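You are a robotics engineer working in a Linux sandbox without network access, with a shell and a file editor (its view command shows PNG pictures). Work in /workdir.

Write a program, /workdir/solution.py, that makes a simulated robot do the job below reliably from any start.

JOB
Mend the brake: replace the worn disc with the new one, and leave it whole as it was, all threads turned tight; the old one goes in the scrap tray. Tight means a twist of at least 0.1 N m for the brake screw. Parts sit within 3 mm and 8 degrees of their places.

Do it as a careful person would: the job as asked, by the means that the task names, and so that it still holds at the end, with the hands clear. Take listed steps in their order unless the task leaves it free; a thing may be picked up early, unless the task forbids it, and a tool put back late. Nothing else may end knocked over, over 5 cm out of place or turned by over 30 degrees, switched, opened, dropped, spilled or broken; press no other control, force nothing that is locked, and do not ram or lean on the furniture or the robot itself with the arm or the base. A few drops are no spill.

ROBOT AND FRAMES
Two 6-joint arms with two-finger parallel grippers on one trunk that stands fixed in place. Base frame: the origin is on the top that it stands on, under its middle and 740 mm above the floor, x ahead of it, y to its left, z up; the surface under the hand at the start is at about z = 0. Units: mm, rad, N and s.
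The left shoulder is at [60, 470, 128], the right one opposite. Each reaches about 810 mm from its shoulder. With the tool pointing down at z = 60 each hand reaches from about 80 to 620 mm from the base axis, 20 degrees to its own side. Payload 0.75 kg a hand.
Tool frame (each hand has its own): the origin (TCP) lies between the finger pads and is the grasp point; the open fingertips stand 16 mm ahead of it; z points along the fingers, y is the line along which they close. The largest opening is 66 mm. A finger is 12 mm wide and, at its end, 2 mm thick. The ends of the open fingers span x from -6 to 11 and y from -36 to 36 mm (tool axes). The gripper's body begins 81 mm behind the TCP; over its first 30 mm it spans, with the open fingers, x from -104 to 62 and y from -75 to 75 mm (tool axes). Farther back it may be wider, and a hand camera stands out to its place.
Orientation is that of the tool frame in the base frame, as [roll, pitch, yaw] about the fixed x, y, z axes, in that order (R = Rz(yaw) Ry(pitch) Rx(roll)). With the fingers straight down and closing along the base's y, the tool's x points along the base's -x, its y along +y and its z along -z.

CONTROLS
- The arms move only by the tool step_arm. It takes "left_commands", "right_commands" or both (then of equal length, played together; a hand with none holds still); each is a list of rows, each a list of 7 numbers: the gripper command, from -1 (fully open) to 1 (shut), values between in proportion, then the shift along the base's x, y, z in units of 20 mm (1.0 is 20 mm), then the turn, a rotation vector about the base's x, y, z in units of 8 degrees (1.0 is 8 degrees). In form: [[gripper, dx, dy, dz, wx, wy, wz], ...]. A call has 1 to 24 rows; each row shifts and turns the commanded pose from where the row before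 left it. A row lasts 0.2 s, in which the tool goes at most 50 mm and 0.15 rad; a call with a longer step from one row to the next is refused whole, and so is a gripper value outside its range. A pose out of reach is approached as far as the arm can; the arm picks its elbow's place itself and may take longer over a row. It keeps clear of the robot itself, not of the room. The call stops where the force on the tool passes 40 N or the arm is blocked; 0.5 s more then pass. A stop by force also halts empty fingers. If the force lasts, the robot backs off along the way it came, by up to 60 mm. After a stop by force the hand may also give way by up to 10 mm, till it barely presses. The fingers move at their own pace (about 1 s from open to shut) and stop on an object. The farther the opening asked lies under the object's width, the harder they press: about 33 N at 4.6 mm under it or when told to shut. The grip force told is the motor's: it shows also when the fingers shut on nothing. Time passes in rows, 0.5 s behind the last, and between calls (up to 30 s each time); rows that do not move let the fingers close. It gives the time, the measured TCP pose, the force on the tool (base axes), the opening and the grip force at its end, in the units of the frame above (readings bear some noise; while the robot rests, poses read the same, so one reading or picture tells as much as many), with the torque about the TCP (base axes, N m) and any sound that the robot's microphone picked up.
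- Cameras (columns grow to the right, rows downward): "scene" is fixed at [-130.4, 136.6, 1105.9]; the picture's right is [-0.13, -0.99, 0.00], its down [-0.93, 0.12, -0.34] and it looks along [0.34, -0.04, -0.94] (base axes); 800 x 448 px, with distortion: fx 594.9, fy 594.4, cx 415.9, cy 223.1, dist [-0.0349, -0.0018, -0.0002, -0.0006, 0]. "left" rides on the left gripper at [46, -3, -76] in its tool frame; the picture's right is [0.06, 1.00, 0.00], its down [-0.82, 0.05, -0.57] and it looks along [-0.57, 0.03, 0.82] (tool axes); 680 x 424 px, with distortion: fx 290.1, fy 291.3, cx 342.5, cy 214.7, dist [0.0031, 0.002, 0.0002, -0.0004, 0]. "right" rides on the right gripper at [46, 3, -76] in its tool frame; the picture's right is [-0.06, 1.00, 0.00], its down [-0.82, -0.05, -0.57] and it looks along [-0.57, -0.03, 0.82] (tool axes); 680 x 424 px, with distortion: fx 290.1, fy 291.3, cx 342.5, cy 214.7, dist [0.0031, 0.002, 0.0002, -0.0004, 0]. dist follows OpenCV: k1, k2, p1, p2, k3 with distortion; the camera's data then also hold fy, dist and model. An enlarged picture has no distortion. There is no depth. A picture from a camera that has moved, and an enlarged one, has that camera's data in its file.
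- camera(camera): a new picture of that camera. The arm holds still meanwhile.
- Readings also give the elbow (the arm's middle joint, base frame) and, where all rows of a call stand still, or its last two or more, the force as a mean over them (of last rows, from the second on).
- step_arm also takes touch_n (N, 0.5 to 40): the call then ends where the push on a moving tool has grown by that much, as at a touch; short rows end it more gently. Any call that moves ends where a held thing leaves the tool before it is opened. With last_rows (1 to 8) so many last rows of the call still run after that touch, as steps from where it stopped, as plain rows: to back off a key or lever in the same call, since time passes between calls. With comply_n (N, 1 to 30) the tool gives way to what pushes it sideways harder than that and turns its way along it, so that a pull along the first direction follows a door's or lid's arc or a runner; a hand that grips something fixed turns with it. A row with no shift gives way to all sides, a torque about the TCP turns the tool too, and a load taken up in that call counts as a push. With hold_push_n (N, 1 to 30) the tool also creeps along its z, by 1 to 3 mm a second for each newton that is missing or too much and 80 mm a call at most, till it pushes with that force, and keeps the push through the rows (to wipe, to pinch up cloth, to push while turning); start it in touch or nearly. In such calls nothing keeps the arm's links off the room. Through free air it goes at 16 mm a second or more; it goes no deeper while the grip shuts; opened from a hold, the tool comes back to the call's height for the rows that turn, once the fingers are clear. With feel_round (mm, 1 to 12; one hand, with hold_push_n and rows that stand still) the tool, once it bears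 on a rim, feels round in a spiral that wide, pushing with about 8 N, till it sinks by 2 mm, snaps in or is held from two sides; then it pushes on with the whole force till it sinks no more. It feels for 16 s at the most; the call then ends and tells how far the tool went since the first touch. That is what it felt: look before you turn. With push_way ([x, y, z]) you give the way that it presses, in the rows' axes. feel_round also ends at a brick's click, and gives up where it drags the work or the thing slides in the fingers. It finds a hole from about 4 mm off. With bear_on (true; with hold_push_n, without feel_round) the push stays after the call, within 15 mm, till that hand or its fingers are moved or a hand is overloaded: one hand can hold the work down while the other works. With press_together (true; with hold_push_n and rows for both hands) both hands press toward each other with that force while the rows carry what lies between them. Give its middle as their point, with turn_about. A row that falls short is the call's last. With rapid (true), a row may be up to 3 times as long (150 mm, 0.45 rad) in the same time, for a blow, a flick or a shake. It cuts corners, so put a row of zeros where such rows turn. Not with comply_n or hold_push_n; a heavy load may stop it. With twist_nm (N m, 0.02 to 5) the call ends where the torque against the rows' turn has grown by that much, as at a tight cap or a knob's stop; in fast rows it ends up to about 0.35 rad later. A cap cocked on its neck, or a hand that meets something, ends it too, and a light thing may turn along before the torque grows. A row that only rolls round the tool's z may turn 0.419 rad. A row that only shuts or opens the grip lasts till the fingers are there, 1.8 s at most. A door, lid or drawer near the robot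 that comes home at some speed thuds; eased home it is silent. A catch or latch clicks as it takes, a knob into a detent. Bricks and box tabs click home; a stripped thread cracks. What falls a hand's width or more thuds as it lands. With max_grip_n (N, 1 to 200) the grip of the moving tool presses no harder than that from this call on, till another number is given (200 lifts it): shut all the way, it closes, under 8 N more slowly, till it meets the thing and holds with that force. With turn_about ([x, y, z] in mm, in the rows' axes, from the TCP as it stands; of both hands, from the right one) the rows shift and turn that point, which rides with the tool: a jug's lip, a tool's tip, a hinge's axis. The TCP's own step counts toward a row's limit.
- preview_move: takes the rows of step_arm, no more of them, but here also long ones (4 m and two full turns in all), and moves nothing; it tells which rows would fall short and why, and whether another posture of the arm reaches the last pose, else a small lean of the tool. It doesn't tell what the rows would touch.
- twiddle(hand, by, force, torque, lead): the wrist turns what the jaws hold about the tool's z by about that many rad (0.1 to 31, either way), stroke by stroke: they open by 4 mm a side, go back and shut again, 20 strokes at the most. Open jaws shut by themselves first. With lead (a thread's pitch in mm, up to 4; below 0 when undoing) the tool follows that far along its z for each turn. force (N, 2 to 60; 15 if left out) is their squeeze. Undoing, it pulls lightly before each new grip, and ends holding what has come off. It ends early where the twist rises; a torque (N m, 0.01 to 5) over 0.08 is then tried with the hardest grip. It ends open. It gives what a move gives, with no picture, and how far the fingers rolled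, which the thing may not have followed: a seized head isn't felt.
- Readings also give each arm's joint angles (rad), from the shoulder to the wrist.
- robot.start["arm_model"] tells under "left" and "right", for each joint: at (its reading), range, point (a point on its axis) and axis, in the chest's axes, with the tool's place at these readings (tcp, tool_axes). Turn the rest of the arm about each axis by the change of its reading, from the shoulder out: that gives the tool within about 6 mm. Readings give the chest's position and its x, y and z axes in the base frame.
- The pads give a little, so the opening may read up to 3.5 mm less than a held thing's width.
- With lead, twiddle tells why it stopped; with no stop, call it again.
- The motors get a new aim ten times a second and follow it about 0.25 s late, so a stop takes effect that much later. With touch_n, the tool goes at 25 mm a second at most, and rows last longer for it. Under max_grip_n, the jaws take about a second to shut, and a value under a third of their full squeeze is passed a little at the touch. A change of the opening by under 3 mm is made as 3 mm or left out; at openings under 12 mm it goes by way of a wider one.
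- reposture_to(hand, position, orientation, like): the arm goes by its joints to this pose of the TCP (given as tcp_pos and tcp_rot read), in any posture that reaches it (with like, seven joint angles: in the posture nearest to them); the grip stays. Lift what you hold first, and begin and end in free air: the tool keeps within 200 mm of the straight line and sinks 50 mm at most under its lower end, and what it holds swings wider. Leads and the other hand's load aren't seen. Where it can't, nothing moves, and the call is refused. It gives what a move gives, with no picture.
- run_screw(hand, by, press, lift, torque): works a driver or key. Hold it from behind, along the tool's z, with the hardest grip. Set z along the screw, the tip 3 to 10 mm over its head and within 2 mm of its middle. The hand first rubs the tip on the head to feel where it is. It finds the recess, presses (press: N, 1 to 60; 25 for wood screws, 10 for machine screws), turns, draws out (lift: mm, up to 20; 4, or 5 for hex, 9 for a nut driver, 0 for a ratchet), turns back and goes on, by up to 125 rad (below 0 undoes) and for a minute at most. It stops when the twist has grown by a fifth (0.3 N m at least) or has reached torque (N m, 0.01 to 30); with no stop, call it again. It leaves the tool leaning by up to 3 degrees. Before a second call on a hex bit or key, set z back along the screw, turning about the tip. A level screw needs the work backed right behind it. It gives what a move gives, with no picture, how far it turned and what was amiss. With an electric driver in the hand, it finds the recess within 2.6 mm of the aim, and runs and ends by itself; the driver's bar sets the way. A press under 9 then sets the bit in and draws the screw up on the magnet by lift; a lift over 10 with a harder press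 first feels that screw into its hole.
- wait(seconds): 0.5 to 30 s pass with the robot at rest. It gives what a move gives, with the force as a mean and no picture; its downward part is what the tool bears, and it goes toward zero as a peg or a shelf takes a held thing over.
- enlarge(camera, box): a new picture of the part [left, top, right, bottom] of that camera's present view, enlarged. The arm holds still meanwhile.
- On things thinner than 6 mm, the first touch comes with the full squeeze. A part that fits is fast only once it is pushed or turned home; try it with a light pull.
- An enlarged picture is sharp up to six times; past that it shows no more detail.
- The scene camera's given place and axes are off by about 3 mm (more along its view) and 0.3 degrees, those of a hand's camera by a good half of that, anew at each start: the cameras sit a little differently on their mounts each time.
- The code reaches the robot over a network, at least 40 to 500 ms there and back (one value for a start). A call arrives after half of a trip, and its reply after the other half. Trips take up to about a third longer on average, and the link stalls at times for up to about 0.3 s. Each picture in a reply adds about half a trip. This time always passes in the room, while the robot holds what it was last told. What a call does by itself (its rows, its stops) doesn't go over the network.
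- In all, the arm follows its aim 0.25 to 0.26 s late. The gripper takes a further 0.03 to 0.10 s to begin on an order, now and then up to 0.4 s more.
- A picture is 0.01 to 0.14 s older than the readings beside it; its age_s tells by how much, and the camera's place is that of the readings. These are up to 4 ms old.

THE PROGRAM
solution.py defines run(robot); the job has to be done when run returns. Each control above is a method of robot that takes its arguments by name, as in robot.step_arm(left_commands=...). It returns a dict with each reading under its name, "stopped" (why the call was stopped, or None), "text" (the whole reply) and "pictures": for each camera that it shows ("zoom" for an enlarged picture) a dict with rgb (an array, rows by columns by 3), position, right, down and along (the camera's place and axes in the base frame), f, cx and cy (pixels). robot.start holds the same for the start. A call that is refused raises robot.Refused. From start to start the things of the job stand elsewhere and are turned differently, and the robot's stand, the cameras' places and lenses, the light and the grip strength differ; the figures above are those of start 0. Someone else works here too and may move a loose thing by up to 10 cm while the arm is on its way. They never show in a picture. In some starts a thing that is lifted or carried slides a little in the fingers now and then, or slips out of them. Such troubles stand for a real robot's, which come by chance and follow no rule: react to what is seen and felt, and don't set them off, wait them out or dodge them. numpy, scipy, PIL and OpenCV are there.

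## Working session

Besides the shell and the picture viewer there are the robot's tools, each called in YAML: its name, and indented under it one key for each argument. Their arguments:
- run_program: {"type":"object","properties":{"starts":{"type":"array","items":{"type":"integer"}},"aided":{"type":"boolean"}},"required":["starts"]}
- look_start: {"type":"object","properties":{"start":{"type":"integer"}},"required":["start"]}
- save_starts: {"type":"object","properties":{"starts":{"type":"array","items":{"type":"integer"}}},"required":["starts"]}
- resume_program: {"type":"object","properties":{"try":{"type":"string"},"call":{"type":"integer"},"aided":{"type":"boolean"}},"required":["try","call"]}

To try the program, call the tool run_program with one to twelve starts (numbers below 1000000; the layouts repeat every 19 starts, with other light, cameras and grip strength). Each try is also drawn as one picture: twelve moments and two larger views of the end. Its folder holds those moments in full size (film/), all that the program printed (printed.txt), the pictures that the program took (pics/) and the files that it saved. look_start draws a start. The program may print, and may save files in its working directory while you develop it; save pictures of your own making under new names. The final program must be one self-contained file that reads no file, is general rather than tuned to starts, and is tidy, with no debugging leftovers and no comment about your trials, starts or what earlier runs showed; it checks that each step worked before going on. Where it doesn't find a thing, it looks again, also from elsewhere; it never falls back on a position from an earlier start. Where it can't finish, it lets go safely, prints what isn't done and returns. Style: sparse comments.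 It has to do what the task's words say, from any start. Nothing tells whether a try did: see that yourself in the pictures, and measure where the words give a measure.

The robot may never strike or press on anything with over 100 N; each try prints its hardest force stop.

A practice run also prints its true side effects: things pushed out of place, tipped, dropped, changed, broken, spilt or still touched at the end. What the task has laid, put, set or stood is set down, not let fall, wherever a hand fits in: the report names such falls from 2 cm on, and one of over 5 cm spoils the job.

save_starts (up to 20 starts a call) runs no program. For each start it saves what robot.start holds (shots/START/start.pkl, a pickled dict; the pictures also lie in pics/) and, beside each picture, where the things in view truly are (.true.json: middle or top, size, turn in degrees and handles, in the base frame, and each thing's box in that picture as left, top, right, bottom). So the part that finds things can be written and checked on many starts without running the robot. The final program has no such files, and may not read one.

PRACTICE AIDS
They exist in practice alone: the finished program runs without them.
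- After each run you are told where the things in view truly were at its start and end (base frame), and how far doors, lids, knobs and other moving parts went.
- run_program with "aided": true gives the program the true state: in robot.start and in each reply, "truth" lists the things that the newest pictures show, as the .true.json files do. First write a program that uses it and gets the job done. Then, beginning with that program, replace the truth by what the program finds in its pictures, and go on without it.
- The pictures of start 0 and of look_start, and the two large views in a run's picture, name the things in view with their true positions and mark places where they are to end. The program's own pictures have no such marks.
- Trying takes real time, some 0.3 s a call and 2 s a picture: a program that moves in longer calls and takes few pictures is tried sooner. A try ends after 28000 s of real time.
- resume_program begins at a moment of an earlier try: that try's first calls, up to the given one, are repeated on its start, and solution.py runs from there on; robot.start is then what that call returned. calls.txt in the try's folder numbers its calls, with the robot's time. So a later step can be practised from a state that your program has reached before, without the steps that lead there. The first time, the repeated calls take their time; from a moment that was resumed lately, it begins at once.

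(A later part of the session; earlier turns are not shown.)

```bash
cd /workdir; cat dev/parts.py
```

```text
# ---------------------------------------------------------------- the parts

PLAY = 12.0  # how much wider than a part the fingers open
SHAFT_TOP = 104.0


class Fitting(Screwing):
    def seats(self, part):
        M = self.motor.T
        return [M @ flat(0, 0, 80, k * np.pi / 2) for k in range(4)] if part.body is DISC else [M]

    def seat(self, part, seated):
        for piece in (part, self.plate, self.housing) if part is self.cover else (part,):
            piece.seated = seated
        disc = LINING if self.worn.seated or self.new.seated else HUB
        self.motor.body = FRAME + disc + PLATE * self.plate.seated + (HOUSING if self.housing.seated else STUDS)

    def where(self, part):
        return self.seats(part)[0] if part.seated else part.T

    def blocks(self, moving):
        M, S, D = self.motor.T, self.tray.T, self.driver.T
        found = [block(M, 0, 900, 900), block(np.eye(4), 75, r=52), block(np.eye(4), 600, r=32),
                 block(M, 14, 60, 50), block(M, 76, 46, 31), block(M, 112, r=5),
                 *(block(M, 92, r=5.5, x=x) for x in (PITCH, -PITCH)),
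                 *(block(S, 30, 2, 55, x=x) for x in (63, -63)), *(block(S, 30, 65, 2, y=y) for y in (53, -53)),
                 block(facing(D, UP) @ pose((0, 0, 102), np.c_[UP, (0, -1, 0), (1, 0, 0)]), 15 if self.holder(self.driver) else 40, 88, r=16)]
        for part in (*self.layers, self.worn, self.new):
            if part is not moving:
                T = self.where(part)
                found.append(block(T, apply(T, part.corners)[:, 2].max(), part.length - part.radius, r=part.radius))
        return found

    def strain(self, arm, T, part, blocks):
        """How hard it is for a hand to stand at T and over it: for its reach, and for the room around it."""
        spare = next((s for s in (0.06, 0.04, 0.02) if all(arm.reach(raised(T, z), s) is not None for z in (0, 40))), None)
        if spare is None:
            return np.inf
        fingers = gaps(apply(raised(T, 6), finger_points(part.span + PLAY, (0, 5, 10, 16, 24, 34, 46))), blocks).min()
        body = apply(T, BODY_POINTS)
        room = min(2.5 * fingers, gaps(body, blocks).min(), body[:, 2].min() - 9)
        return np.inf if room < 4 else (0.06 - spare) * 25 + max(0, 14 - room) / 7 + max(0, body[:, 0].max() - 290) / 40

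    def plan(self, part, goals):
        """The easiest way to bring a part to one of the goals: its cost, the arm, the grip and the goal."""
        blocks, start, best = self.blocks(part), self.where(part), (np.inf, None, None, None)
        holder = self.holder(part)
        if lean(start) > 8:  # what lies tilted may be set down so
            goals = goals + [pose(G[:3, 3], rolled(np.eye(4), heading(G) - heading(start))[:3, :3] @ start[:3, :3])
                             for G in goals if G[2, 3] + part.foot < 20]
        ways = [(0, holder, inv(holder.hold))] if holder else [(cost, arm, H) for cost, H in part.grips for arm in self.arms if not arm.load]
        for cost, arm, H in ways:
            if cost < best[0] and not holder:
                cost += self.strain(arm, start @ H, part, blocks)
            for G in goals:
                if cost < best[0]:
                    best = min(best, (cost + self.strain(arm, G @ H, part, blocks), arm, H, G), key=lambda way: way[0])
        log("plan", part.name, "%.2f" % best[0], *((best[1].side, "lean %.0f" % lean(best[2]), "cam", (start @ best[2])[:3, 0], apply(best[3], part.pivot)) if best[1] else ()))  # DEV
        return best

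    def clearings(self, arm, part):
        """Poses for a part on bare ground within an arm's easy reach, the best places first."""
        side, start = np.sign(arm.rest[1, 3]), self.where(part)
        blocks = self.blocks(part)[1:] + [block(self.tray.T, 30, 65, 55)]
        arm.opening = arm.opening if arm.load else OPEN
        self.go(arm, hand_pose((260, side * 210, 340), 0), 200)
        view = arm.picture()
        if arm.load:
            view.blind |= cv2.dilate(silhouette(view, arm.true @ arm.hold, part.body), np.ones((15, 15)))
        X = np.stack(np.meshgrid(np.arange(60, 340, 2.0), side * np.arange(-40, 440, 2.0), 4.0, indexing="ij"), -1)[:, :, 0]
        uv = view.pixels(X.reshape(-1, 3))
        tone = view.sample(view.tone, uv.reshape(*X.shape[:2], 2))
        edge = np.hypot(*(cv2.Sobel(tone, cv2.CV_32F, k, 1 - k) / 8 for k in (0, 1))).max(2)
        bare = (edge < 4) & view.inside(uv).reshape(edge.shape) & (gaps(X, blocks) > 5)
        room = 2 * cv2.distanceTransform(np.pad(bare, 1).astype(np.uint8), cv2.DIST_L2, 5)[1:-1, 1:-1]
        cv2.imwrite("edge%d.png" % len(LOG), np.hstack([tone[..., ::-1], np.dstack([edge * 25] * 3), np.dstack([room * 4] * 3)]).clip(0, 255).astype(np.uint8))  # DEV
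        spare, out = room - part.radius - 8, X[..., 0] + 0.24 * side * X[..., 1] - 215
        cost = np.abs(out) / 40 - np.minimum(spare, 20) / 8 + np.linalg.norm(X - apply(start, part.pivot), axis=2) / 300
        cost[spare <= 0] = np.inf
        while np.isfinite(cost.min()):
            at = X[np.unravel_index(cost.argmin(), cost.shape)]
            cost[np.linalg.norm(X - at, axis=2) < 30] = np.inf
            poses = [flat(*at[:2], 4 - part.foot, heading(start) + a) for a in np.radians(sorted(range(-180, 180, 15), key=abs))]
            ends = [(apply(T, np.outer((1, -1), (part.length, 0, 0))) - X[0, 0]) / (2, 2 * side, 1) for T in poses]
            yield [T for T, at in zip(poses, ends) if view.sample(room, at[:, 1::-1]).min() > 8]

    def see_part(self, arm, part, reach):
        """Bring a hand and a part into one frame: by the motor if the part sits on it."""
        if part.seated:
            return self.sight(arm, reach)
        view = arm.picture(apply(part.T, part.corners), 1.45 + reach / 25)
        T = part.fit(view, [part.T], reach + 5, turns=(0, -10, 10) if reach > 15 else (0,), doubt=1.0 if reach > 15 else 0.4)
        if T is None:
            raise Failed(f"the {part.name} is not where it was")
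        part.T = T

    def see_load(self, arm, view=None):
        part, guess = arm.load, arm.true @ arm.hold
        view = view or arm.picture(apply(guess, part.corners), 1.3)
        T = part.fit(view, [guess], 0, doubt=0.4, least=0.8)
        if T is None:
            hinge = pose(part.pivot)
            swings = [guess @ hinge @ pose(R=rot(a * inv(arm.hold)[:3, 1])) @ inv(hinge) for a in (0, -0.2, 0.2)]
            T = part.fit(view, swings, 8, turns=(0, -10, 10))
        if T is None:
            raise Failed(f"the {part.name} is not seen in the hand")
        arm.hold = inv(arm.true) @ T
        arm.focus = apply(arm.hold, part.foot * UP)
        return T

    def grasp(self, part, goals):
        """Grip a part so that it can be brought to one of the goals. Gives the arm and that goal."""
        for _ in range(3):
            cost, arm, H, G = self.plan(part, goals)
            if arm is None:
                raise Failed(f"the {part.name} is out of reach")
            before = self.where(part)
            arm.opening, arm.focus = OPEN, apply(inv(H), part.pivot)
            self.go(arm, arm.first([raised(backed(before @ H, 60 - up), up) for up in (0, 30, 60)], 0.02))
            self.see_part(arm, part, 25)
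            start = self.where(part)
            if lean(inv(before) @ start) < 5 and self.strain(arm, start @ H, part, self.blocks(part)) < cost + 1:
                break
        arm.opening = part.span + PLAY
        arm.move(raised(start @ H, 20), 20)
        self.see_part(arm, part, 0)
        start = self.where(part)
        T = raised(start @ H, -2.5 * (part.seated and part in (self.cover, self.plate)))
        arm.settle(raised(T, 18), 1.2, 3.0, 1.5, 4)
        arm.follow([raised(T, z) for z in (14, 10, 6)])
        arm.settle(arm.above(T, 4), 1.0, 2.0, 2.0, 5)
        arm.sink(-arm.miss(T)[0][2])
        log("take", part.name, *arm.miss(T), arm.force, arm.reply["clock"])  # DEV
        if np.linalg.norm(arm.miss(T)[0]) > 4.5 or abs(arm.grip(0) - part.span) > 5:
            raise Failed(f"the {part.name} was missed")
        log("   gripped", arm.width, *arm.miss(T), arm.force)  # DEV
        arm.load, arm.hold = part, inv(arm.true) @ start
        self.refuge = start if G[2, 3] + part.foot > 50 else G
        return arm, G

    def take(self, part, goals):
        if self.holder(part):
            _, arm, _, G = self.plan(part, goals)
            if arm is None:
                raise Failed(f"the {part.name} can't be brought to its place")
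            return arm, G
        arm, G = self.grasp(part, goals)
        T = arm.true
        if part.seated and not arm.creep(raised(T, 9), -7):
            arm.creep(T, 3)
            self.let_go(arm)
            raise Failed(f"the {part.name} does not come off")
        log("   lifted", *arm.miss(T), arm.force)  # DEV
        arm.follow([raised(T, z) for z in (3, 6, 10, 15, 19, 24, 32, 40) if z > -arm.miss(T)[0][2]])
        self.seat(part, False)
        part.T = self.see_load(arm)
        return arm, G

    def let_go(self, arm):
        part, arm.load = arm.load, None
        part.T, T = arm.true @ arm.hold, arm.true
        arm.grip(part.span + PLAY)
        arm.follow([raised(T, z) for z in (5, 12, 22, 40)])

    def set_down(self, arm, G):
        """Lower the load till the ground bears it."""
        part, T = arm.load, G @ inv(arm.hold)
        self.go(arm, raised(T, 24))
        arm.settle(raised(T, 12), 2, 3, 2, 3)
        arm.creep(raised(T, -25), 5)
        log("   down", arm.miss(T)[0], arm.force)  # DEV
        if arm.miss(T)[0][2] < -14:
            raise Failed(f"something lies where the {part.name} is to go")
        self.let_go(arm)
        self.see_part(arm, part, 8)

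    def put_aside(self, part):
        arm = self.holder(part) or self.plan(part, [self.where(part)])[1]
        for goals in islice(self.clearings(arm, part), 6) if arm else ():
            if self.plan(part, goals)[1]:
                return self.set_down(*self.take(part, goals))
        raise Failed(f"the {part.name} can't be put aside")

    def disc_shows(self):
        """The worn disc is dark around a light core; the plate that lies over it looks alike all over."""
        M, arm = self.motor.T, self.plan(self.worn, [self.where(self.worn)])[1] or self.arms[0]
        arm.opening = OPEN
        self.overlook(arm, 0.0)
        view = self.sight(arm, 25, [(M, PLATE)])
        ring, core = (np.median(view.sample(view.rgb, view.pixels(apply(M, circle(r, 84))))) for r in (18.5, 11.5))
        log("disc shows", ring, core)  # DEV
        return ring < 0.7 * core or ring < 40

    def scrap(self, part):
        arm, G = self.take(part, [self.tray.T @ flat(0, 0, 8, a) for a in np.radians(range(0, 360, 20))])
        self.go(arm, raised(G @ inv(arm.hold), 110))
        view, before = arm.picture(), self.tray.T
        T = self.tray.fit(view, [before], 30, [(self.see_load(arm, view), part.body)], (0, -8, 8))
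        if T is None:
            self.park(arm)
            self.find(self.tray)
        else:
            self.tray.T = self.tray.settled(T, view.T[:3, 3])
        self.refuge = pose((self.tray.T - before)[:3, 3] * (1, 1, 0)) @ G
        self.set_down(arm, self.refuge)

    def scrapped(self, part):
        x, y, z = apply(inv(self.tray.T), part.middle)
        return not part.seated and not self.holder(part) and abs(x) < 48 and abs(y) < 38 and z < 20

    def watch_load(self, arm, reach):
        """See the part in the hand and the motor behind it."""
        part = arm.load
        marks = np.vstack([apply(self.motor.T, oblong(55, 45, 60)), apply(arm.true @ arm.hold, part.corners)])
        view = arm.picture(marks, 1.05 + reach / 80)
        self.align(arm, view, reach, [(self.see_load(arm, view), part.body)])

    def thread(self, arm, G, entry, tight):
        """Lower the load past a height at which it may catch. A tight fit is pushed harder, and rolled to and fro."""
        def over(z):
            return raised(G @ inv(arm.hold), z)

        def through():
            return arm.miss(over(entry - 3.2))[0][2] > 0

        for _ in range(4):
            hold = arm.hold
            for across in (0.7, 0.4):
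                self.watch_load(arm, 0)
                arm.settle(arm.above(over(entry), 3), across, 1.2, 2 * across, 8)
            log("hover", *arm.miss(over(0)), arm.reply["clock"], arm.bias * 1000)  # DEV
            arm.creep(over(entry - 3.5), 10 if tight else 5)
            for turn in np.radians([3, 3, -3, -3, -3, -3, 3, 3]):
                if tight and not through():
                    arm.play([rolled(arm.aim, turn)] * 2)
                    log("   rolled", *arm.miss(over(0)), arm.force)  # DEV
            self.watch_load(arm, 0)
            log("   sunk", *arm.miss(over(0)), arm.force)  # DEV
            if through():
                return
            if lean(inv(hold) @ arm.hold) > 6:
                break
            arm.creep(over(entry + 2), -8)
        raise Failed(f"the {arm.load.name} does not go on")

    def misfit(self, arm, part, G):
        """How far the rim of a part lies from where it should on the motor."""
        self.overlook(arm, arm.roll)
        view = self.sight(arm, 12, [(G, part.body)])
        for _ in range(2):
            T = part.fit(view, [G], 0, turns=(0, -4, 4), doubt=0.3)
            if T is None:
                return np.inf
            self.align(arm, view, 0, [(T, part.body)])
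        log("   left", apply(inv(G) @ T, part.pivot) - part.pivot, np.degrees(rotvec(inv(G) @ T)), [(t["name"][:5], t["centre"], t["yaw"], t["tilt"]) for t in TRUTH[0].get("truth", []) if t["name"] in ("joint motor", "new disc", "pressure plate", "green magnet housing", "brake screw") and "centre" in t])  # DEV
        rim = part.pivot + np.outer((1, -1), (min(PITCH, part.length), 0, 0))
        return np.linalg.norm((apply(T, rim) - apply(G, rim)) * (1, 1, 0.5), axis=1).max()

    def mount(self, part):
        """Put a part on the motor. Gives its misfit."""
        if self.plan(part, self.seats(part))[0] > 3.5 and not part.seated:
            self.put_aside(part)
        arm, G = self.take(part, self.seats(part))
        tall, T = SHAFT_TOP - G[2, 3] - part.foot, G @ inv(arm.hold)
        beside = [pose(T[:3, :2] @ (30, y) * (1, 1, 0) + (x, 0, tall + 30)) @ T for y in (-65, 65, -40, 40, 0) for x in (0, 20, 40, 60)]
        self.go(arm, arm.first([P for P in beside if np.hypot(*P[:2, 3]) > 130] + [raised(T, tall + 30)], 0.03))
        self.watch_load(arm, 25)
        arm.move(raised(G @ inv(arm.hold), tall + 24), 25)
        arm.settle(raised(G @ inv(arm.hold), tall + 12), 1.5, 3, 2, 3)
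        self.thread(arm, G, tall, False)
        if tall - 5 > part.snug + 8:
            arm.follow([raised(G @ inv(arm.hold), z) for z in np.linspace(tall - 8, part.snug + 6, 3)])
        self.thread(arm, G, part.snug, True)
        arm.creep(raised(G @ inv(arm.hold), -1.0), 7)
        d, a = arm.miss(G @ inv(arm.hold))
        log("   seated", d, a, arm.force)  # DEV
        if abs(d[2]) > 2.5:
            raise Failed(f"the {part.name} does not reach its seat")
        self.let_go(arm)
        misfit = self.misfit(arm, part, G)
        if misfit > 4.5:
            raise Failed(f"the {part.name} did not stay on its seat")
        self.seat(part, True)
        return misfit

    def straighten(self, part, twist=0.0):
        """Turn a part right where it lies on the motor."""
        arm, G = self.grasp(part, self.seats(part))
        G = rolled(G, twist)  # DEV
        arm.focus = apply(arm.hold, part.pivot)
        for _ in range(3):
            self.watch_load(arm, 0)
            turn = heading(G @ inv(arm.true @ arm.hold))
            log("straighten", np.degrees(turn), *arm.miss(G @ inv(arm.hold)), arm.force)  # DEV
            if abs(turn) > 0.012:
                arm.settle(spun(arm.true, arm.focus, turn), 1.0, 2.0, 0.4, 4)
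        self.let_go(arm)
        return self.misfit(arm, part, self.motor.T)
```

```bash
cd /workdir; cat dev/v_core.py
```

```text
from contextlib import suppress
from itertools import islice, product

import cv2
import numpy as np
from scipy.spatial import ConvexHull
from scipy.spatial.transform import Rotation

# ---------------------------------------------------------------- geometry

UP = np.array([0.0, 0.0, 1.0])


def pose(p=(0, 0, 0), R=None):
    T = np.eye(4)
    T[:3, 3] = p
    if R is not None:
        T[:3, :3] = R
    return T


def rot(v):
    return Rotation.from_rotvec(v).as_matrix()


def rotvec(R):
    return Rotation.from_matrix(R[:3, :3]).as_rotvec()


def flat(x, y, z, yaw=0.0):
    return pose((x, y, z), rot((0, 0, yaw)))


def inv(T):
    return pose(-T[:3, :3].T @ T[:3, 3], T[:3, :3].T)


def apply(T, X):
    return np.asarray(X, float) @ T[:3, :3].T + T[:3, 3]


def unit(v):
    return v / (np.linalg.norm(v, axis=-1, keepdims=True) + 1e-12)


def wrap(a, period=2 * np.pi):
    return (a + period / 2) % period - period / 2


def raised(T, by):
    return pose(by * UP) @ T


def backed(T, by):
    return T @ pose(-by * UP)


def rolled(T, by):
    return T @ flat(0, 0, 0, by)


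def spun(T, point, by):
    """T turned about the vertical through a point of its own."""
    at = pose(apply(T, point))
    return at @ flat(0, 0, 0, by) @ inv(at) @ T


def facing(T, way):
    """T turned about its own z till its x points along way as nearly as it can."""
    x, y, _ = way @ T[:3, :3]
    return rolled(T, np.arctan2(y, x))


def heading(T):
    return np.arctan2(T[1, 0], T[0, 0])


def lean(T):
    return np.degrees(np.arccos(min(1.0, abs(T[2, 2]))))


# ---------------------------------------------------------------- shapes


def circle(r, z, x=0.0, y=0.0, n=48):
    a = np.arange(n) * 2 * np.pi / n
    return np.c_[x + r * np.cos(a), y + r * np.sin(a), np.full(n, z)]


def oblong(a, b, z):
    return np.array([[a, b, z], [-a, b, z], [-a, -b, z], [a, -b, z]], float)


class Solid:
    """A convex piece: it gives an outline and hides what lies behind it."""

    def __init__(self, name, points, weight=1.0):
        hull = ConvexHull(np.vstack(points))
        self.name, self.weight = name, weight
        self.points = hull.points[hull.vertices]
        self.planes = np.unique(hull.equations.round(5), axis=0)

    def outline(self, eye_T):
        P = apply(eye_T, self.points)
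        if P[:, 2].min() < 3:
            return None
        flat_points = (P[:, :2] / P[:, 2:] * 1000).astype(np.float32)
        order = cv2.convexHull(flat_points, returnPoints=False).ravel()
        return self.points[np.r_[order, order[0]]]

    def hides(self, eye, X, grow):
        a = self.planes[:, :3] @ eye + self.planes[:, 3] - grow
        b = (X - eye) @ self.planes[:, :3].T
        t = -a / np.where(np.abs(b) < 1e-9, 1e-9, b)
        enter = np.where(b < 0, t, 0).max(1)
        leave = np.where(b >= 0, t, 9).min(1)
        return (enter < leave) & (enter < 1 - (2 * max(grow, 0) + 0.3) / np.linalg.norm(X - eye, axis=1))


class Rim:
    """An edge drawn on a body, closed unless told otherwise."""

    def __init__(self, name, points, weight=1.0, closed=True):
        self.name, self.weight = name, weight
        self.points = np.vstack([points, points[:1]]) if closed else np.array(points, float)

    def outline(self, eye_T):
        return self.points if apply(eye_T, self.points)[:, 2].min() > 3 else None


def drum(name, r, z0, z1, x=0.0, bevel=0.0, weight=1.0, n=48):
    return Solid(name, [circle(r - c, z, x, n=n) for c, z in
                        ((0, z0), (0, z1 - bevel), (bevel, z1))], weight)


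def slab(name, a, b, z0, z1, bevel=0.0, weight=1.0):
    return Solid(name, [oblong(a - c, b - c, z) for c, z in
                        ((bevel, z0), (0, z0 + bevel), (0, z1 - bevel), (bevel, z1))], weight)


def rounded(a, b, r, z):
    return np.vstack([circle(r, z, *corner[:2], n=16)[(4 * k + np.arange(5)) % 16]
                      for k, corner in enumerate(oblong(a - r, b - r, z))])


def lozenge(z, less=0.0):
    return np.vstack([circle(25 - less, z, n=64), circle(10 - less, z, 34), circle(10 - less, z, -34)])


# ---------------------------------------------------------------- pictures


class View:
    """A picture with its lens; T is the camera's pose."""

    def __init__(self, pic):
        self.rgb = np.ascontiguousarray(pic["rgb"][..., :3]).astype(np.uint8)
        self.h, self.w = self.rgb.shape[:2]
        self.f = np.array([pic["f"], pic.get("fy", pic["f"])], float)
        self.c = np.array([pic["cx"], pic["cy"]], float)
        self.dist = np.array(pic.get("dist", np.zeros(5)), float)
        axes = np.c_[pic["right"], pic["down"], pic["along"]]
        self.T = pose(pic["position"], Rotation.from_matrix(axes).as_matrix())
        self.tone = cv2.GaussianBlur(np.sqrt(self.rgb.astype(np.float32) * 255 + 800), (0, 0), 0.7)
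        self.blind = np.zeros((self.h, self.w), np.uint8)

    def project(self, P):
        P = np.atleast_2d(P)
        x, y = (P[:, :2] / np.maximum(P[:, 2:], 1e-3)).T
        k1, k2, p1, p2, k3 = self.dist
        r = np.minimum(x * x + y * y, 3.0)
        s = 1 + r * (k1 + r * (k2 + r * k3))
        return np.c_[x * s + 2 * p1 * x * y + p2 * (r + 2 * x * x),
                     y * s + p1 * (r + 2 * y * y) + 2 * p2 * x * y] * self.f + self.c

    def rays(self, uv):
        uv = np.atleast_2d(uv).astype(float)
        P = np.c_[(uv - self.c) / self.f, np.ones(len(uv))]
        for _ in range(5):
            P[:, :2] += (uv - self.project(P)) / self.f
        return P

    def pixels(self, X):
        return self.project(apply(inv(self.T), X))

    def on_level(self, uv, z):
        d = self.rays(uv) @ self.T[:3, :3].T
        return self.T[:3, 3] + d * ((z - self.T[2, 3]) / np.minimum(d[:, 2], -1e-3))[:, None]

    def inside(self, uv, margin=0):
        ok = np.all((uv >= margin) & (uv <= np.array([self.w, self.h]) - 1 - margin), axis=1)
        at = uv[ok].round().astype(int)
        ok[ok] = self.blind[at[:, 1], at[:, 0]] == 0
        return ok

    def sample(self, image, uv):
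        maps = uv.astype(np.float32).reshape(len(uv), -1, 2)
        out = cv2.remap(image, maps, None, cv2.INTER_LINEAR, borderMode=cv2.BORDER_REPLICATE)
        return out.reshape(uv.shape[:-1] + image.shape[2:])


def edge_points(view, T, body, others=(), gap=6.0):
    """Visible points on the edges of a body at pose T in the camera's frame."""
    X, D, owner = [], [], []
    for i, piece in enumerate(body):
        loop = piece.outline(T) if piece.weight else None
        if loop is None:
            continue
        P = apply(T, loop)
        step = np.linalg.norm(np.diff(P[:, :2] / P[:, 2:], axis=0), axis=1) * view.f[0]
        run = np.r_[0, np.cumsum(step)]
        n = int(np.clip(run[-1] / gap, 12, 260))
        at = (np.arange(n) + 0.5) * run[-1] / n
        k = np.searchsorted(run, at) - 1
        d = loop[k + 1] - loop[k]
        X.append(loop[k] + d * ((at - run[k]) / step[k])[:, None])
        D.append(unit(d))
        owner.append(np.full(n, i))
    if not X:
        return np.zeros((0, 3)), np.zeros((0, 2)), np.zeros((0, 2)), np.zeros(0, int)
    X, D, owner = np.vstack(X), np.vstack(D), np.concatenate(owner)
    uv = view.project(apply(T, X))
    keep = view.inside(uv, 4)
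    for To, pieces, grow in [(T, body, -0.15)] + [(To, b, 0.6) for To, b in others]:
        eye, Xo = inv(To)[:3, 3], apply(inv(To) @ T, X)
        for i, piece in enumerate(pieces):
            if isinstance(piece, Solid) and keep.any():
                test = keep & ((owner != i) | (pieces is not body))
                keep[test] = ~piece.hides(eye, Xo[test], grow)
    X, D, owner, uv = X[keep], D[keep], owner[keep], uv[keep]
    t = unit(view.project(apply(T, X + 0.05 * D)) - uv)
    return X, uv, np.c_[t[:, 1], -t[:, 0]], owner


def edge_peaks(view, uv, normal, reach, keep=5):
    """The clearest edges within reach along each normal: their offsets and how clear they are."""
    s = np.arange(-2 * reach - 2, 2 * reach + 3) * 0.5
    along = np.c_[-normal[:, 1], normal[:, 0]]
    line = uv[:, None] + s[None, :, None] * normal[:, None]
    tone = sum(view.sample(view.tone, line + k * along[:, None]) for k in (-1.5, 0, 1.5)) / 3
    change = tone[:, 2:] - tone[:, :-2]
    grey = change.mean(2, keepdims=True)
    g = np.sqrt((grey ** 2).sum(2) + 3 * ((change - grey) ** 2).sum(2))
    a, b, c = g[:, :-2], g[:, 1:-1], g[:, 2:]
    offset = s[2:-2] + 0.25 * (a - c) / np.minimum(a - 2 * b + c, -1e-6)
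    clear = ((b >= a) & (b > c) & (b > 1.8)) * b / (b + 6)
    order = np.argsort(-clear, axis=1)[:, :keep]
    return np.take_along_axis(offset, order, 1), np.take_along_axis(clear, order, 1)


def consensus(J, offset, clear, width, hold, back, reach, draws):
    """The small motion that lays the most points on edges. Random picks of edges give the starts."""
    rng, rows = np.random.default_rng(0), np.arange(len(J))
    places = np.arange(-4 * reach - 8, 4 * reach + 9) / 4
    closeness = clear[:, None] / (1 + ((places[:, None] - offset[:, None]) / width[:, None, None]) ** 2) ** 2
    merit, nearest = closeness.max(2), np.take_along_axis(offset, closeness.argmax(2), 1)

    def solve(J, w, r):
        weighted = np.swapaxes(J * w[..., None], -1, -2)
        return np.linalg.solve(weighted @ J + np.diag(hold), weighted @ r[..., None] + (hold * back)[:, None])[..., 0]

    def best(D, keep):
        at = np.clip((D @ J.T - places[0]) * 4 + 0.5, 0, len(places) - 1).astype(int)
        order = np.argsort(0.5 * ((D - back) ** 2 @ hold) - merit[rows, at].sum(1))[:keep]
        return D[order], at[order]

    point, peak = np.unravel_index(rng.choice(clear.size, (draws, 8), p=(clear / clear.sum()).ravel()), clear.shape)
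    D = np.vstack([np.zeros(6), solve(J[point], 1 / width[point] ** 2, offset[point, peak])])
    for keep in (80, 40, 20, 10, 5, 2):
        D, at = best(D, keep)
        D = solve(J, merit[rows, at] / width ** 2, nearest[rows, at])
    D, at = best(D, 1)
    matched = (np.abs(J @ D[0] - nearest[rows, at[0]]) < width) & (merit[rows, at[0]] > 0)
    return D[0], matched


def fit_pose(views, body, T0, spread, others=(), reaches=(8, 4, 2), pivot=(0, 0, 0)):
    """Refine a body's pose on its edges; others are (pose, body) pairs that may hide it.

    spread: how far (mm, degrees; the body's axes) the pose may lie from T0.
    Gives the pose, the share of edge points that match, and their count.
    """
    T, pivot = T0.copy(), np.array(pivot, float)
    hold = 1 / np.r_[spread[:3], np.radians(spread[3:])] ** 2
    for reach in reaches:
        rows = []
        for view in views:
            into = inv(view.T)
            Tc = into @ T
            X, uv, normal, _ = edge_points(view, Tc, body, [(into @ To, b) for To, b in others])
            if len(X):
                P = apply(Tc, X)
                nf = normal * view.f / P[:, 2:]
                g = np.c_[nf, -(nf * P[:, :2]).sum(1) / P[:, 2]] @ Tc[:3, :3]
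                rows.append((np.c_[g, np.cross(X - pivot, g)], *edge_peaks(view, uv, normal, reach),
                             np.maximum(1.0, 0.3 * view.f[0] / P[:, 2])))
        if not any(row[2].any() for row in rows):
            return T, 0.0, 0
        E = inv(T) @ T0
        d, matched = consensus(*map(np.concatenate, zip(*rows)), hold, np.r_[apply(E, pivot) - pivot, rotvec(E)], reach, 150 * (reach - 2))
        R = rot(d[3:])
        T = T @ pose(d[:3] + pivot - R @ pivot, R)
    return T, matched.mean(), int(matched.sum())


def edge_maps(view, shrink, border):
    """For eight directions, how clearly an edge runs across each place."""
    tone = cv2.resize(view.tone, None, fx=1 / shrink, fy=1 / shrink, interpolation=cv2.INTER_AREA)
    blind = cv2.resize(view.blind, tone.shape[1::-1], interpolation=cv2.INTER_NEAREST) > 0
    gx, gy = cv2.Sobel(tone, cv2.CV_32F, 1, 0) / 8, cv2.Sobel(tone, cv2.CV_32F, 0, 1) / 8
    xx, xy, yy = (gx * gx).sum(2), (gx * gy).sum(2), (gy * gy).sum(2)
    maps = []
    for a in np.arange(8) * np.pi / 8:
        power = xx * np.cos(a) ** 2 + xy * np.sin(2 * a) + yy * np.sin(a) ** 2
        clear = (power / (xx + yy + 1e-3)) ** 3 * power / (power + 40)
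        clear[blind] = 0.15
        maps.append(np.pad(cv2.GaussianBlur(clear.astype(np.float32), (0, 0), 0.7), border, constant_values=0.15))
    return maps


def search_pose(view, body, guesses, others, reach, pivot, keep=4):
    """The likeliest poses of a body within reach (mm) of one of the guesses."""
    into = inv(view.T)
    centre = apply(into @ guesses[0], pivot)
    scale = view.f[0] / max(centre[2], 20)
    shrink = max(1.0, scale / 1.1)
    n = int(min(80, reach * scale / shrink + 2))
    maps, found = edge_maps(view, shrink, n + 1), []
    rest = [(into @ To, b) for To, b in others]
    for guess in guesses:
        for depth in np.arange(-(reach // 14), reach // 14 + 1) * 9:
            T = pose(unit(centre) * depth) @ into @ guess
            _, uv, normal, owner = edge_points(view, T, body, rest, 2.5 * shrink)
            weights = np.array([piece.weight for piece in body])[owner]
            bins = (np.arctan2(normal[:, 1], normal[:, 0]) * 8 / np.pi).round().astype(int) % 8
            score = np.zeros((2 * n + 1, 2 * n + 1), np.float32)
            for (u, v), k, w in zip(((uv + 0.5) / shrink).astype(int) + 1, bins, weights):
                score += w * maps[k][v:v + 2 * n + 1, u:u + 2 * n + 1]
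            for _ in range(2):
                _, best, _, at = cv2.minMaxLoc(score)
                shift = np.r_[(np.array(at) - n) * shrink / view.f * apply(T, pivot)[2], 0]
                found.append((best / (weights.sum() + 10), view.T @ pose(shift) @ T))
                cv2.circle(score, at, 4, 0, -1)
    return [T for _, T in sorted(found, key=lambda f: -f[0])[:keep]]


def locate(view, body, guesses, spread, others=(), reach=0, pivot=(0, 0, 0)):
    """Search for a body near the guesses and fit it."""
    px = view.f[0] / max(apply(inv(view.T) @ guesses[0], pivot)[2], 20)
    steps = [int(np.clip(4 * px, 7, 24)), int(np.clip(2 * px, 4, 10)), 4, 2]
    starts = guesses[:1] + search_pose(view, body, guesses, others, reach, pivot) if reach else guesses
    return best_fit(fit_pose([view], body, T, spread, others, steps, pivot) for T in starts)


def best_fit(fits):
    return max(fits, key=lambda fit: fit[1] * fit[2] ** 0.4)


def silhouette(view, T, body):
    T, mask = inv(view.T) @ T, np.zeros((view.h, view.w), np.uint8)
    for piece in body:
        loop = piece.outline(T) if isinstance(piece, Solid) else None
        if loop is not None:
            uv = np.clip(view.project(apply(T, loop)), -4000, 4000)
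            cv2.fillConvexPoly(mask, (uv * 16).round().astype(np.int32), 1, shift=4)
    return mask


def colour_mask(view, kind):
    r, g, b = cv2.GaussianBlur(view.rgb, (0, 0), 0.7).astype(np.float32).transpose(2, 0, 1) + 4
    mask = {"green": lambda: (g > 1.35 * r) & (g > 1.12 * b) & (g > 20),
            "red": lambda: (r > 2.1 * g) & (r > 2.1 * b) & (r > 35),
            "blue": lambda: (b > 1.3 * g) & (b > 1.7 * r) & (b > 35),
            "orange": lambda: (r > 1.31 * g) & (r < 2.1 * g) & (g > 1.12 * b) & (r > 35),
            "dark": lambda: np.maximum(r, b) < 0.55 * np.median(g)}[kind]()
    return (mask & (view.blind == 0)).astype(np.uint8)


def patches(view, kind, z, least, most):
    """Middles and long axes of the patches of a colour whose area at height z lies between two sizes."""
    mask = cv2.morphologyEx(colour_mask(view, kind), cv2.MORPH_CLOSE, np.ones((3, 3)))
    count, labels, stats, _ = cv2.connectedComponentsWithStats(mask)
    for k in range(1, count):
        if stats[k, 4] < 6:
            continue
        rows, columns = np.nonzero(labels == k)
        X = view.on_level(np.c_[columns, rows], z)
        depth = apply(inv(view.T), X)[:, 2]
        area = depth ** 3 / view.f.prod() / (view.T[2, 3] - z)
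        if least < area.sum() < most:
            spread = np.cov(X[:, :2].T, aweights=area)
            yield flat(*np.average(X[:, :2], 0, area), 0, 0.5 * np.arctan2(2 * spread[0, 1], spread[0, 0] - spread[1, 1]))


class Camera:
    def __init__(self, robot, side):
        self.robot, self.side = robot, side
        self.lens = View(robot.start["pictures"][side])

    @property
    def eye(self):
        return self.lens.T

    def picture(self, around=None, margin=1.15):
        """A new picture, enlarged on some points if they are given."""
        if around is None:
            view = View(self.robot.camera(camera=self.side)["pictures"][self.side])
        else:
            size = np.array([self.lens.w, self.lens.h])
            uv = np.clip(self.lens.project(apply(inv(self.eye), around)), 0, size)
            box = size * np.clip((np.ptp(uv, axis=0) / size).max() * margin, 1 / 6, 1.0)
            corner = np.clip((uv.max(0) + uv.min(0) - box) / 2, 0, size - box)
            reply = self.robot.enlarge(camera=self.side, box=[int(x) for x in np.r_[corner, corner + box]])
            view = View(reply["pictures"]["zoom"])
        view.T = self.eye
        return view
```

```bash
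cd /workdir; cat dev/arm.py
```

```text
# ---------------------------------------------------------------- arms

JOINTS = [0, 1, 3, 4, 5, 6]
FRICTION_BAND = np.array([6, 13, 5, 4, 3, 6]) * 1e-3
DROOP = np.array([0, -10, -6, 0, -2, 0]) * 1e-3
STIFFNESS = np.array([80, 220, 220, 20, 40, 10]) * 1e3  # N mm per rad
SHOULDER_DRAG = 1100.0  # N mm of friction that show in the force reading
DOUBT = np.array([0.02, 0.012, 0.008, 0.04, 0.04, 0.04, 5, 8, 2])  # how far the joints (rad) and the arm's place (mm) may be off
SWING = (-1.11, 1.334)  # beyond this the shoulder meets the trunk
OPEN = 66.0
TIP, PAD = 17.0, 3.4  # the middle of the pads' ends, along the tool's z and x
FINGERTIPS = np.array([0, 0, TIP])
UPPER, FORE, WRIST, KINK = 305.94, 300.0, 200.0, 0.1974  # link lengths; the upper arm's bend


class Failed(Exception):
    """A step did not work."""


def hand_pose(tip, yaw):
    """The tool pointing down with its fingertips at tip and its camera toward yaw."""
    return flat(*tip, yaw) @ pose(FINGERTIPS, np.diag([1.0, -1.0, -1.0]))


def leaning(point, toward, tilt, inset):
    """A hand that leans toward an azimuth about its closing line, with the camera on the high side
    (tilt > 0) or the low one. The fingers' lowest corner is level with point, inset past it."""
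    way = np.array([np.cos(toward), np.sin(toward), 0])
    R = rot(abs(tilt) * np.cross(UP, way)) @ hand_pose((0, 0, 0), toward + np.pi * (tilt >= 0))[:3, :3]
    return pose(point + inset * way - R @ (-1.8 if tilt >= 0 else 8.55, 0, TIP), R)


def tip_of(T):
    return apply(T, FINGERTIPS)


def finger_points(width, heights):
    """Points on the fingers' skin at some distances from their tips."""
    s = np.array(heights, float)[:, None]
    u, v = np.array([[0, .25, .5, .75, 1, 1, 1, .75, .5, .25, 0, 0], [0, 0, 0, 0, 0, .5, 1, 1, 1, 1, 1, .5]])
    x = (-1.8 - 0.33 * s) * (1 - u) + (8.55 + 0.2 * s) * u
    one = np.stack([x, width / 2 + np.minimum(1.65 + 0.45 * s, 32) * v, TIP - s + 0 * u], -1).reshape(-1, 3)
    return np.vstack([one, one * (1, -1, 1)])


BODY_POINTS = np.array([(x, y, z) for x in np.linspace(-104, 62, 9) for y in np.linspace(-75, 75, 9) for z in (-81, -111)])


def finger_edges(width):
    line = np.array([[-10.4, 2.5, -9], [-1.8, 0, 16], [8.55, 0, 16], [8.55, 1.65, 16], [13.5, 12.6, -9]])
    return [Rim("finger", (line + (0, width / 2, 0)) * (1, side, 1), closed=False) for side in (1, -1)]


def finger_bulk(width):
    corners = np.array([[-1.9, -0.2, 16.2], [8.7, -0.2, 16.2], [8.7, 1.9, 16.2], [-1.9, 1.9, 16.2],
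                        [-20, 3, -45], [21, 3, -45], [21, 30, -45], [-20, 30, -45]])
    root = np.array([[x, y, z] for x in (-20, 22) for y in (3, 32) for z in (-36, -52)])
    return [Solid("finger", [(c + (0, width / 2, 0)) * (1, side, 1)]) for side in (1, -1) for c in (corners, root)]


def line(start, end, pace=35.0, turn=0.13):
    shift, v = end[:3, 3] - start[:3, 3], rotvec(end[:3, :3] @ start[:3, :3].T)
    if np.linalg.norm(shift) < 0.5 and np.linalg.norm(np.cross(v, start[:3, 2])) < 0.005:
        turn = 0.412
    n = int(max(1, np.ceil(np.linalg.norm(shift) / pace), np.ceil(np.linalg.norm(v) / turn)))
    return [pose(start[:3, 3] + shift * k / n, rot(v * k / n) @ start[:3, :3]) for k in range(1, n + 1)]


class Arm(Camera):
    """One arm. Poses given to it are true ones; offset and shift hold what its readings miss."""

    def __init__(self, robot, side):
        super().__init__(robot, side)
        model = robot.start["arm_model"][side]
        chest = pose(robot.start["chest position"], Rotation.from_matrix(np.transpose(robot.start["chest axes"])).as_matrix())
        self.zero = np.array(model["at"])[JOINTS]
        self.limits = np.array(model["range"])[JOINTS] + (0.01, -0.01)
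        self.limits[0] = SWING
        self.points = apply(chest, np.array(model["point"])[JOINTS])
        self.axes = unit(np.array(model["axis"])[JOINTS]) @ chest[:3, :3].T
        self.home = chest @ pose(model["tcp"], Rotation.from_matrix(np.transpose(model["tool_axes"])).as_matrix())
        self.spin = np.sign(self.axes[5] @ self.home[:3, 2])
        self.offset, self.shift, self.trusted = np.zeros(6), np.zeros(3), False
        self.droop = DROOP
        self.opening = OPEN
        self.focus = FINGERTIPS
        self.load, self.hold = None, None  # the thing in the hand, and its pose there
        self.take(robot.start)
        self.aim, self.astray = self.read, True  # the commanded pose, and whether it is in doubt
        self.rest = hand_pose((280, 0.96 * self.points[0, 1], 310), np.pi)
        self.calibrate()

    def forward(self, q, jacobian=False):
        T, points, axes = np.eye(4), [], []
        for p, a, R in zip(self.points, self.axes, rot(self.axes * (q - self.zero)[:, None])):
            points.append(apply(T, p))
            axes.append(T[:3, :3] @ a)
            T = T @ pose(p - R @ p, R)
        T = T @ self.home
        if jacobian:
            return T, np.vstack([np.cross(axes, T[:3, 3] - np.array(points)).T, np.transpose(axes)])
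        return T

    def command(self, q):
        return self.forward(np.clip(q, *self.limits.T))

    def solve(self, T, q):
        q = np.array(q, float)
        for _ in range(40):
            now, J = self.forward(q, True)
            e = np.r_[T[:3, 3] - now[:3, 3], rotvec(T[:3, :3] @ now[:3, :3].T)]
            if np.abs(e).max() < 1e-5:
                break
            step = np.linalg.lstsq(J, e, rcond=None)[0]
            q += step * min(1.0, 0.4 / np.abs(step).max())
        return q

    def take(self, reply):
        self.reply, s = reply, self.side
        self.read = pose(reply[s + "_tcp_pos"], Rotation.from_euler("xyz", reply[s + "_tcp_rot"]).as_matrix())
        self.q = self.solve(self.read, np.array(reply[s + "_joint angles"])[JOINTS])
        self.width = reply[s + "_grip_width"]
        self.force = np.array(reply.get(s + "_mean force", reply[s + "_ft_force"]))
        self.twist = np.array(reply[s + "_torque"]) @ self.read[:3, 2]
        self.stopped = reply["stopped"]

    def pose_at(self, q):
        return pose(self.shift) @ self.forward(q + self.offset)

    @property
    def true(self):
        return self.pose_at(self.q)

    @property
    def tip(self):
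        return tip_of(self.true)

    @property
    def roll(self):
        return self.spin * self.q[5]

    @property
    def eye(self):
        return self.true @ self.mount

    @property
    def asked(self):
        """The joints of the commanded pose."""
        return self.solve(self.aim, self.q)

    @property
    def leverage(self):
        """How the working point and the tool's axes move with each joint."""
        T, J = self.forward(self.q + self.offset, True)
        J[:3] += np.cross(J[3:].T, T[:3, :3] @ self.focus).T
        return J

    @property
    def bias(self):
        """How far each joint's command has to lie from where it is to stay."""
        return self.droop + (self.load.weight * self.leverage[2] / STIFFNESS if self.load else 0)

    def correct(self, T):
        for _ in range(4):
            now, J = self.true, np.c_[self.forward(self.q + self.offset, True)[1], np.eye(6, 3)]
            step = DOUBT * (np.linalg.pinv(J * DOUBT) @ np.r_[T[:3, 3] - now[:3, 3], rotvec(T[:3, :3] @ now[:3, :3].T)])
            self.offset, self.shift, self.trusted = self.offset + step[:6], self.shift + step[6:], True

    def joints_for(self, T, near=None):
        return self.solve(pose(-self.shift) @ T, (self.q if near is None else near) + self.offset) - self.offset

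    def reach(self, T, spare=0.0):
        """Joint readings for a pose, or None where it is too near the arm's limits."""
        x, y, h = T[:3, 3] - WRIST * T[:3, 2] - self.points[1] - self.shift
        r, azimuth = np.hypot(x, y), np.arctan2(y, x)
        d, swing = np.hypot(r, h), self.axes[0, 2] * azimuth
        if not (SWING[0] + spare < swing - self.offset[0] < SWING[1] - spare and 190 < d < 580 - 400 * spare):
            return None
        upper = np.arctan2(r, h) - np.arccos((UPPER ** 2 + d * d - FORE ** 2) / (2 * UPPER * d))
        fore = np.arctan2(r, h) + np.arccos((FORE ** 2 + d * d - UPPER ** 2) / (2 * FORE * d))
        R = rot((0, -fore, 0)) @ rot((0, 0, -azimuth)) @ T[:3, :3]
        q = np.array([swing, upper - KINK, fore - upper + KINK, self.spin * np.arctan2(R[1, 2], R[0, 2]),
                      np.arccos(np.clip(R[2, 2], -1, 1)), self.spin * np.arctan2(R[2, 1], -R[2, 0])]) - self.offset
        q[5] = wrap(q[5])
        free = np.all((np.abs(q - self.limits.mean(1)) < np.ptp(self.limits, axis=1) / 2 - 0.07 - spare)[1:])
        return q if free and q[4] > 0.27 + spare else None

    def first(self, poses, spare=0.0):
        """The first of some poses that is within reach, else the last."""
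        return next((T for T in poses if self.reach(T, spare) is not None), poses[-1])

    def stance(self, point, focus, roll=0.0, spare=0.01):
        """The most upright pose within reach that brings a point of the tool to a place."""
        def joints(R, focus):
            T = pose(point - R @ focus, R)
            q = self.reach(T, spare)
            return self.reach(rolled(T, 1), spare) if q is None else q

        for tilt in np.radians(np.arange(0, 40, 0.5)):
            for toward in np.radians(np.arange(0, 360, 10)):
                q = joints(leaning(np.zeros(3), toward, tilt, 0)[:3, :3], focus * UP)
                if q is not None:
                    R = self.pose_at(np.r_[q[:5], roll * self.spin])[:3, :3]
                    if joints(R, focus) is not None:
                        return pose(point - R @ focus, R)
        raise Failed("a place is out of reach")

    def play(self, aims, **options):
        """Go through commanded poses, in as many rows as they need. False if that was cut short."""
        aims = [P for start, end in zip([self.aim] + aims, aims) for P in line(start, end, 48, 0.145)]
        for first in range(0, len(aims), 24):
            rows, last = [], self.aim
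            for aim in aims[first:first + 24]:
                turn = np.degrees(rotvec(aim[:3, :3] @ last[:3, :3].T)) / 8
                row = [1 - 2 * self.opening / OPEN, *(aim[:3, 3] - last[:3, 3]) / 20, *turn]
                rows.append([round(float(x), 6) for x in row])
                last = aim
            self.take(self.robot.step_arm(**{self.side + "_commands": rows}, **options))
            self.aim, self.astray = (self.read, True) if self.stopped else (last, self.astray)
            note(self)  # DEV
            if self.load and (self.width < self.load.narrowest or "left the tool" in (self.stopped or "")):
                lost, self.load = self.load, None
                lost.T = self.true @ self.hold
                raise Failed(f"the {lost.name} slipped out of the hand")
            if self.stopped and not options:
                raise Failed(self.stopped)
            if self.stopped:
                return False
            if "out of reach" in self.reply["text"]:
                self.reposture(self.q + self.bias)
                return False
        return True

    def learn(self, change):
        self.droop = DROOP + np.clip(self.droop + change - DROOP, -0.025, 0.025)

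    def move(self, T, pace=35.0):
        q = self.joints_for(T)
        lead = FRICTION_BAND * np.clip((q - self.q) / 0.01, -1, 1) * 0.8
        aims = line(self.aim, self.command(q + self.bias + lead), pace)
        before = self.q
        if self.play(aims + aims[-1:] * (len(aims) > 1)):
            self.learn(np.clip(q - self.q, -0.015, 0.015) * 0.4 * (np.abs(q - before) > 0.03))

    def follow(self, poses):
        """Go through close-set poses, leading each joint across its friction band."""
        aims, last = [self.aim], self.q
        for T in poses:
            q = self.joints_for(T, last)
            lead = FRICTION_BAND * np.clip((q - last) / 0.004, -1, 1) * 0.7
            aims.append(self.command(q + self.bias + lead))
            last = q
        return self.play(aims[1:] + aims[-1:])

    def wind(self, roll, pace=0.41, **options):
        """Turn the wrist alone to a roll."""
        q = self.asked
        angles = np.linspace(q[5], self.spin * roll, 2 + int(abs(self.spin * roll - q[5]) / pace))
        return self.play([self.command(np.r_[q[:5], angle]) for angle in angles[1:]], **options)

    def above(self, T, by):
        """The pose from which sinking leads to T."""
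        return self.pose_at(self.joints_for(T) + by * np.eye(6)[1] / self.leverage[2, 1])

    def sink(self, by, q=None):
        """Go down (or up) by the shoulder alone; friction keeps the other joints where they are, or at q."""
        lift = np.eye(6)[1] / self.leverage[2, 1]
        start = np.where(lift, self.q, self.q if q is None else q) + self.bias - np.sign(by * lift) * FRICTION_BAND
        return self.play([self.command(start - z * lift) for z in np.r_[np.linspace(0, by, 2 + int(abs(by) / 3)), by]])

    def creep(self, T, push):
        """Sink to T in steps (or rise, with a push below 0). False where something holds against that push."""
        q, way, lever = self.q, np.sign(push), abs(self.leverage[2, 1])
        step = pace = np.clip(0.013 * lever, 3, 4.5)
        while (left := -way * self.miss(T)[0][2]) > 0:
            self.sink(way * step, q)
            borne = way * (self.force[2] + (self.load.weight if self.load else 0)) - SHOULDER_DRAG / lever
            note(self, "lower", self.miss(T)[0], self.force, "L %.0f step %.1f borne %.1f" % (lever, step, borne))  # DEV
            if left + way * self.miss(T)[0][2] > 1:
                step = pace
            elif borne > abs(push) or step > pace + 0.03 * lever:
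                return False
            else:
                step += 0.007 * lever
        return True

    def reposture(self, q):
        """Go by the joints. This also fixes the commanded pose where it is not known."""
        q = np.clip(q, *(self.limits + (0.02, -0.02)).T)
        aim = self.forward(q)
        angles = Rotation.from_matrix(aim[:3, :3]).as_euler("xyz")
        self.take(self.robot.reposture_to(hand=self.side, position=aim[:3, 3].tolist(), orientation=angles.tolist(),
                                          like=np.insert(q, 2, 0).tolist()))
        self.aim, self.astray = (self.read, True) if self.stopped else (aim, False)
        note(self)  # DEV

    def lifted(self, q, level):
        """Joint readings with the hand and its load raised above level: straight up, or else by the shoulder."""
        load = [apply(self.hold, self.load.corners)] if self.load else []
        points = np.vstack([finger_points(self.opening, [0]), BODY_POINTS, *load])
        for _ in range(2):
            T = self.pose_at(q)
            short = max(0, level - apply(T, points)[:, 2].min())
            if self.reach(raised(T, short), -0.01) is None:
                q = q + short * np.eye(6)[1] / self.forward(q, True)[1][2, 1]
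            else:
                q = self.joints_for(raised(T, short), q)
        return q

    def travel(self, T, level=135.0, pace=35.0):
        """Go to T by the joints, keeping above level."""
        if self.reach(T, -0.03) is None:
            raise Failed("a place is out of reach")
        last = self.lifted(self.reach(T, -0.03), level)
        for _ in range(3):
            aims, first = [self.aim], self.lifted(self.q, level)
            for q in np.linspace(first, last, int(2 + np.abs(last - first)[:5].max() / 0.12 + abs(last - first)[5] / 0.5)):
                aims += line(aims[-1], self.command(self.lifted(q, level) + self.bias), pace)
            if self.play(aims[1:] + aims[-1:]) or np.linalg.norm(self.tip - tip_of(self.pose_at(last))) < 25:
                if self.astray or np.abs(self.asked - self.q - self.bias).max() > 0.045:
                    self.reposture(self.q + self.bias)
                return self.move(T, pace)
        raise Failed("the arm does not get through")

    def grip(self, opening):
        self.opening = opening
        self.play([self.aim])
        return self.width

    def limit_grip(self, force):
        self.play([self.aim] * 2, max_grip_n=force)

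    def miss(self, T):
        """How far the working point (mm) and the tool's axes (degrees) are from a pose."""
        now = self.true
        return apply(T, self.focus) - apply(now, self.focus), np.degrees(rotvec(T[:3, :3] @ now[:3, :3].T))

    def settle(self, T, across=0.6, along=1.0, angle=0.8, tries=14):
        """Bring the hand to a pose in free air, leading each joint across its friction band."""
        droop = self.droop
        for n in range(tries):
            d, a = self.miss(T)
            slack = 1 + max(0, n - tries / 2) / tries * 2
            if np.hypot(*d[:2]) < across * slack and abs(d[2]) < along * slack and np.abs(a).max() < angle * slack:
                note(self, n, d, a)  # DEV
                return True
            scale = 1 / np.r_[across, across, along, np.radians([angle] * 3)]
            J, e = self.leverage * scale[:, None], np.r_[d, np.radians(a)] * scale
            best = None
            for code in range(1, 64):
                used = [j for j in range(6) if code >> j & 1]
                step = np.linalg.lstsq(J[:, used], e, rcond=None)[0]
                cost = np.sum((J[:, used] @ step - e) ** 2) + np.sum((J[:, used] * 0.0015) ** 2)
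                if best is None or cost < best[0]:
                    best = cost, used, step
            step = np.zeros(6)
            step[best[1]] = best[2]
            wanted, way = self.q + step, np.sign(step)
            push = self.command(wanted + self.bias + way * FRICTION_BAND)
            before = self.q
            if not self.play([push]) or np.linalg.norm(self.force) > 22:
                break
            short = np.clip(wanted - self.q, -0.012, 0.012)
            stuck = (way != 0) & (np.abs(self.q - before) < 0.001)
            self.learn(np.where(way != 0, 0.5 * short + stuck * way * 0.001, 0.3 * short))
        note(self, "unsettled", *self.miss(T))  # DEV
        self.droop = (droop + self.droop) / 2
        return False

    def picture(self, around=None, margin=1.15):
        view = super().picture(around, margin)
        view.blind = cv2.dilate(silhouette(view, self.true, finger_bulk(self.width)), np.ones((7, 7)))
        return view

    def calibrate(self):
        """Find where the camera really sits from the outline of the open fingers."""
        T, share, _ = fit_pose([self.lens], finger_edges(self.width), self.read, (4, 4, 4, 0.01, 0.01, 0.01),
                               reaches=(24, 8, 2))
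        self.mount = inv(T if share > 0.7 else self.read) @ self.lens.T
```

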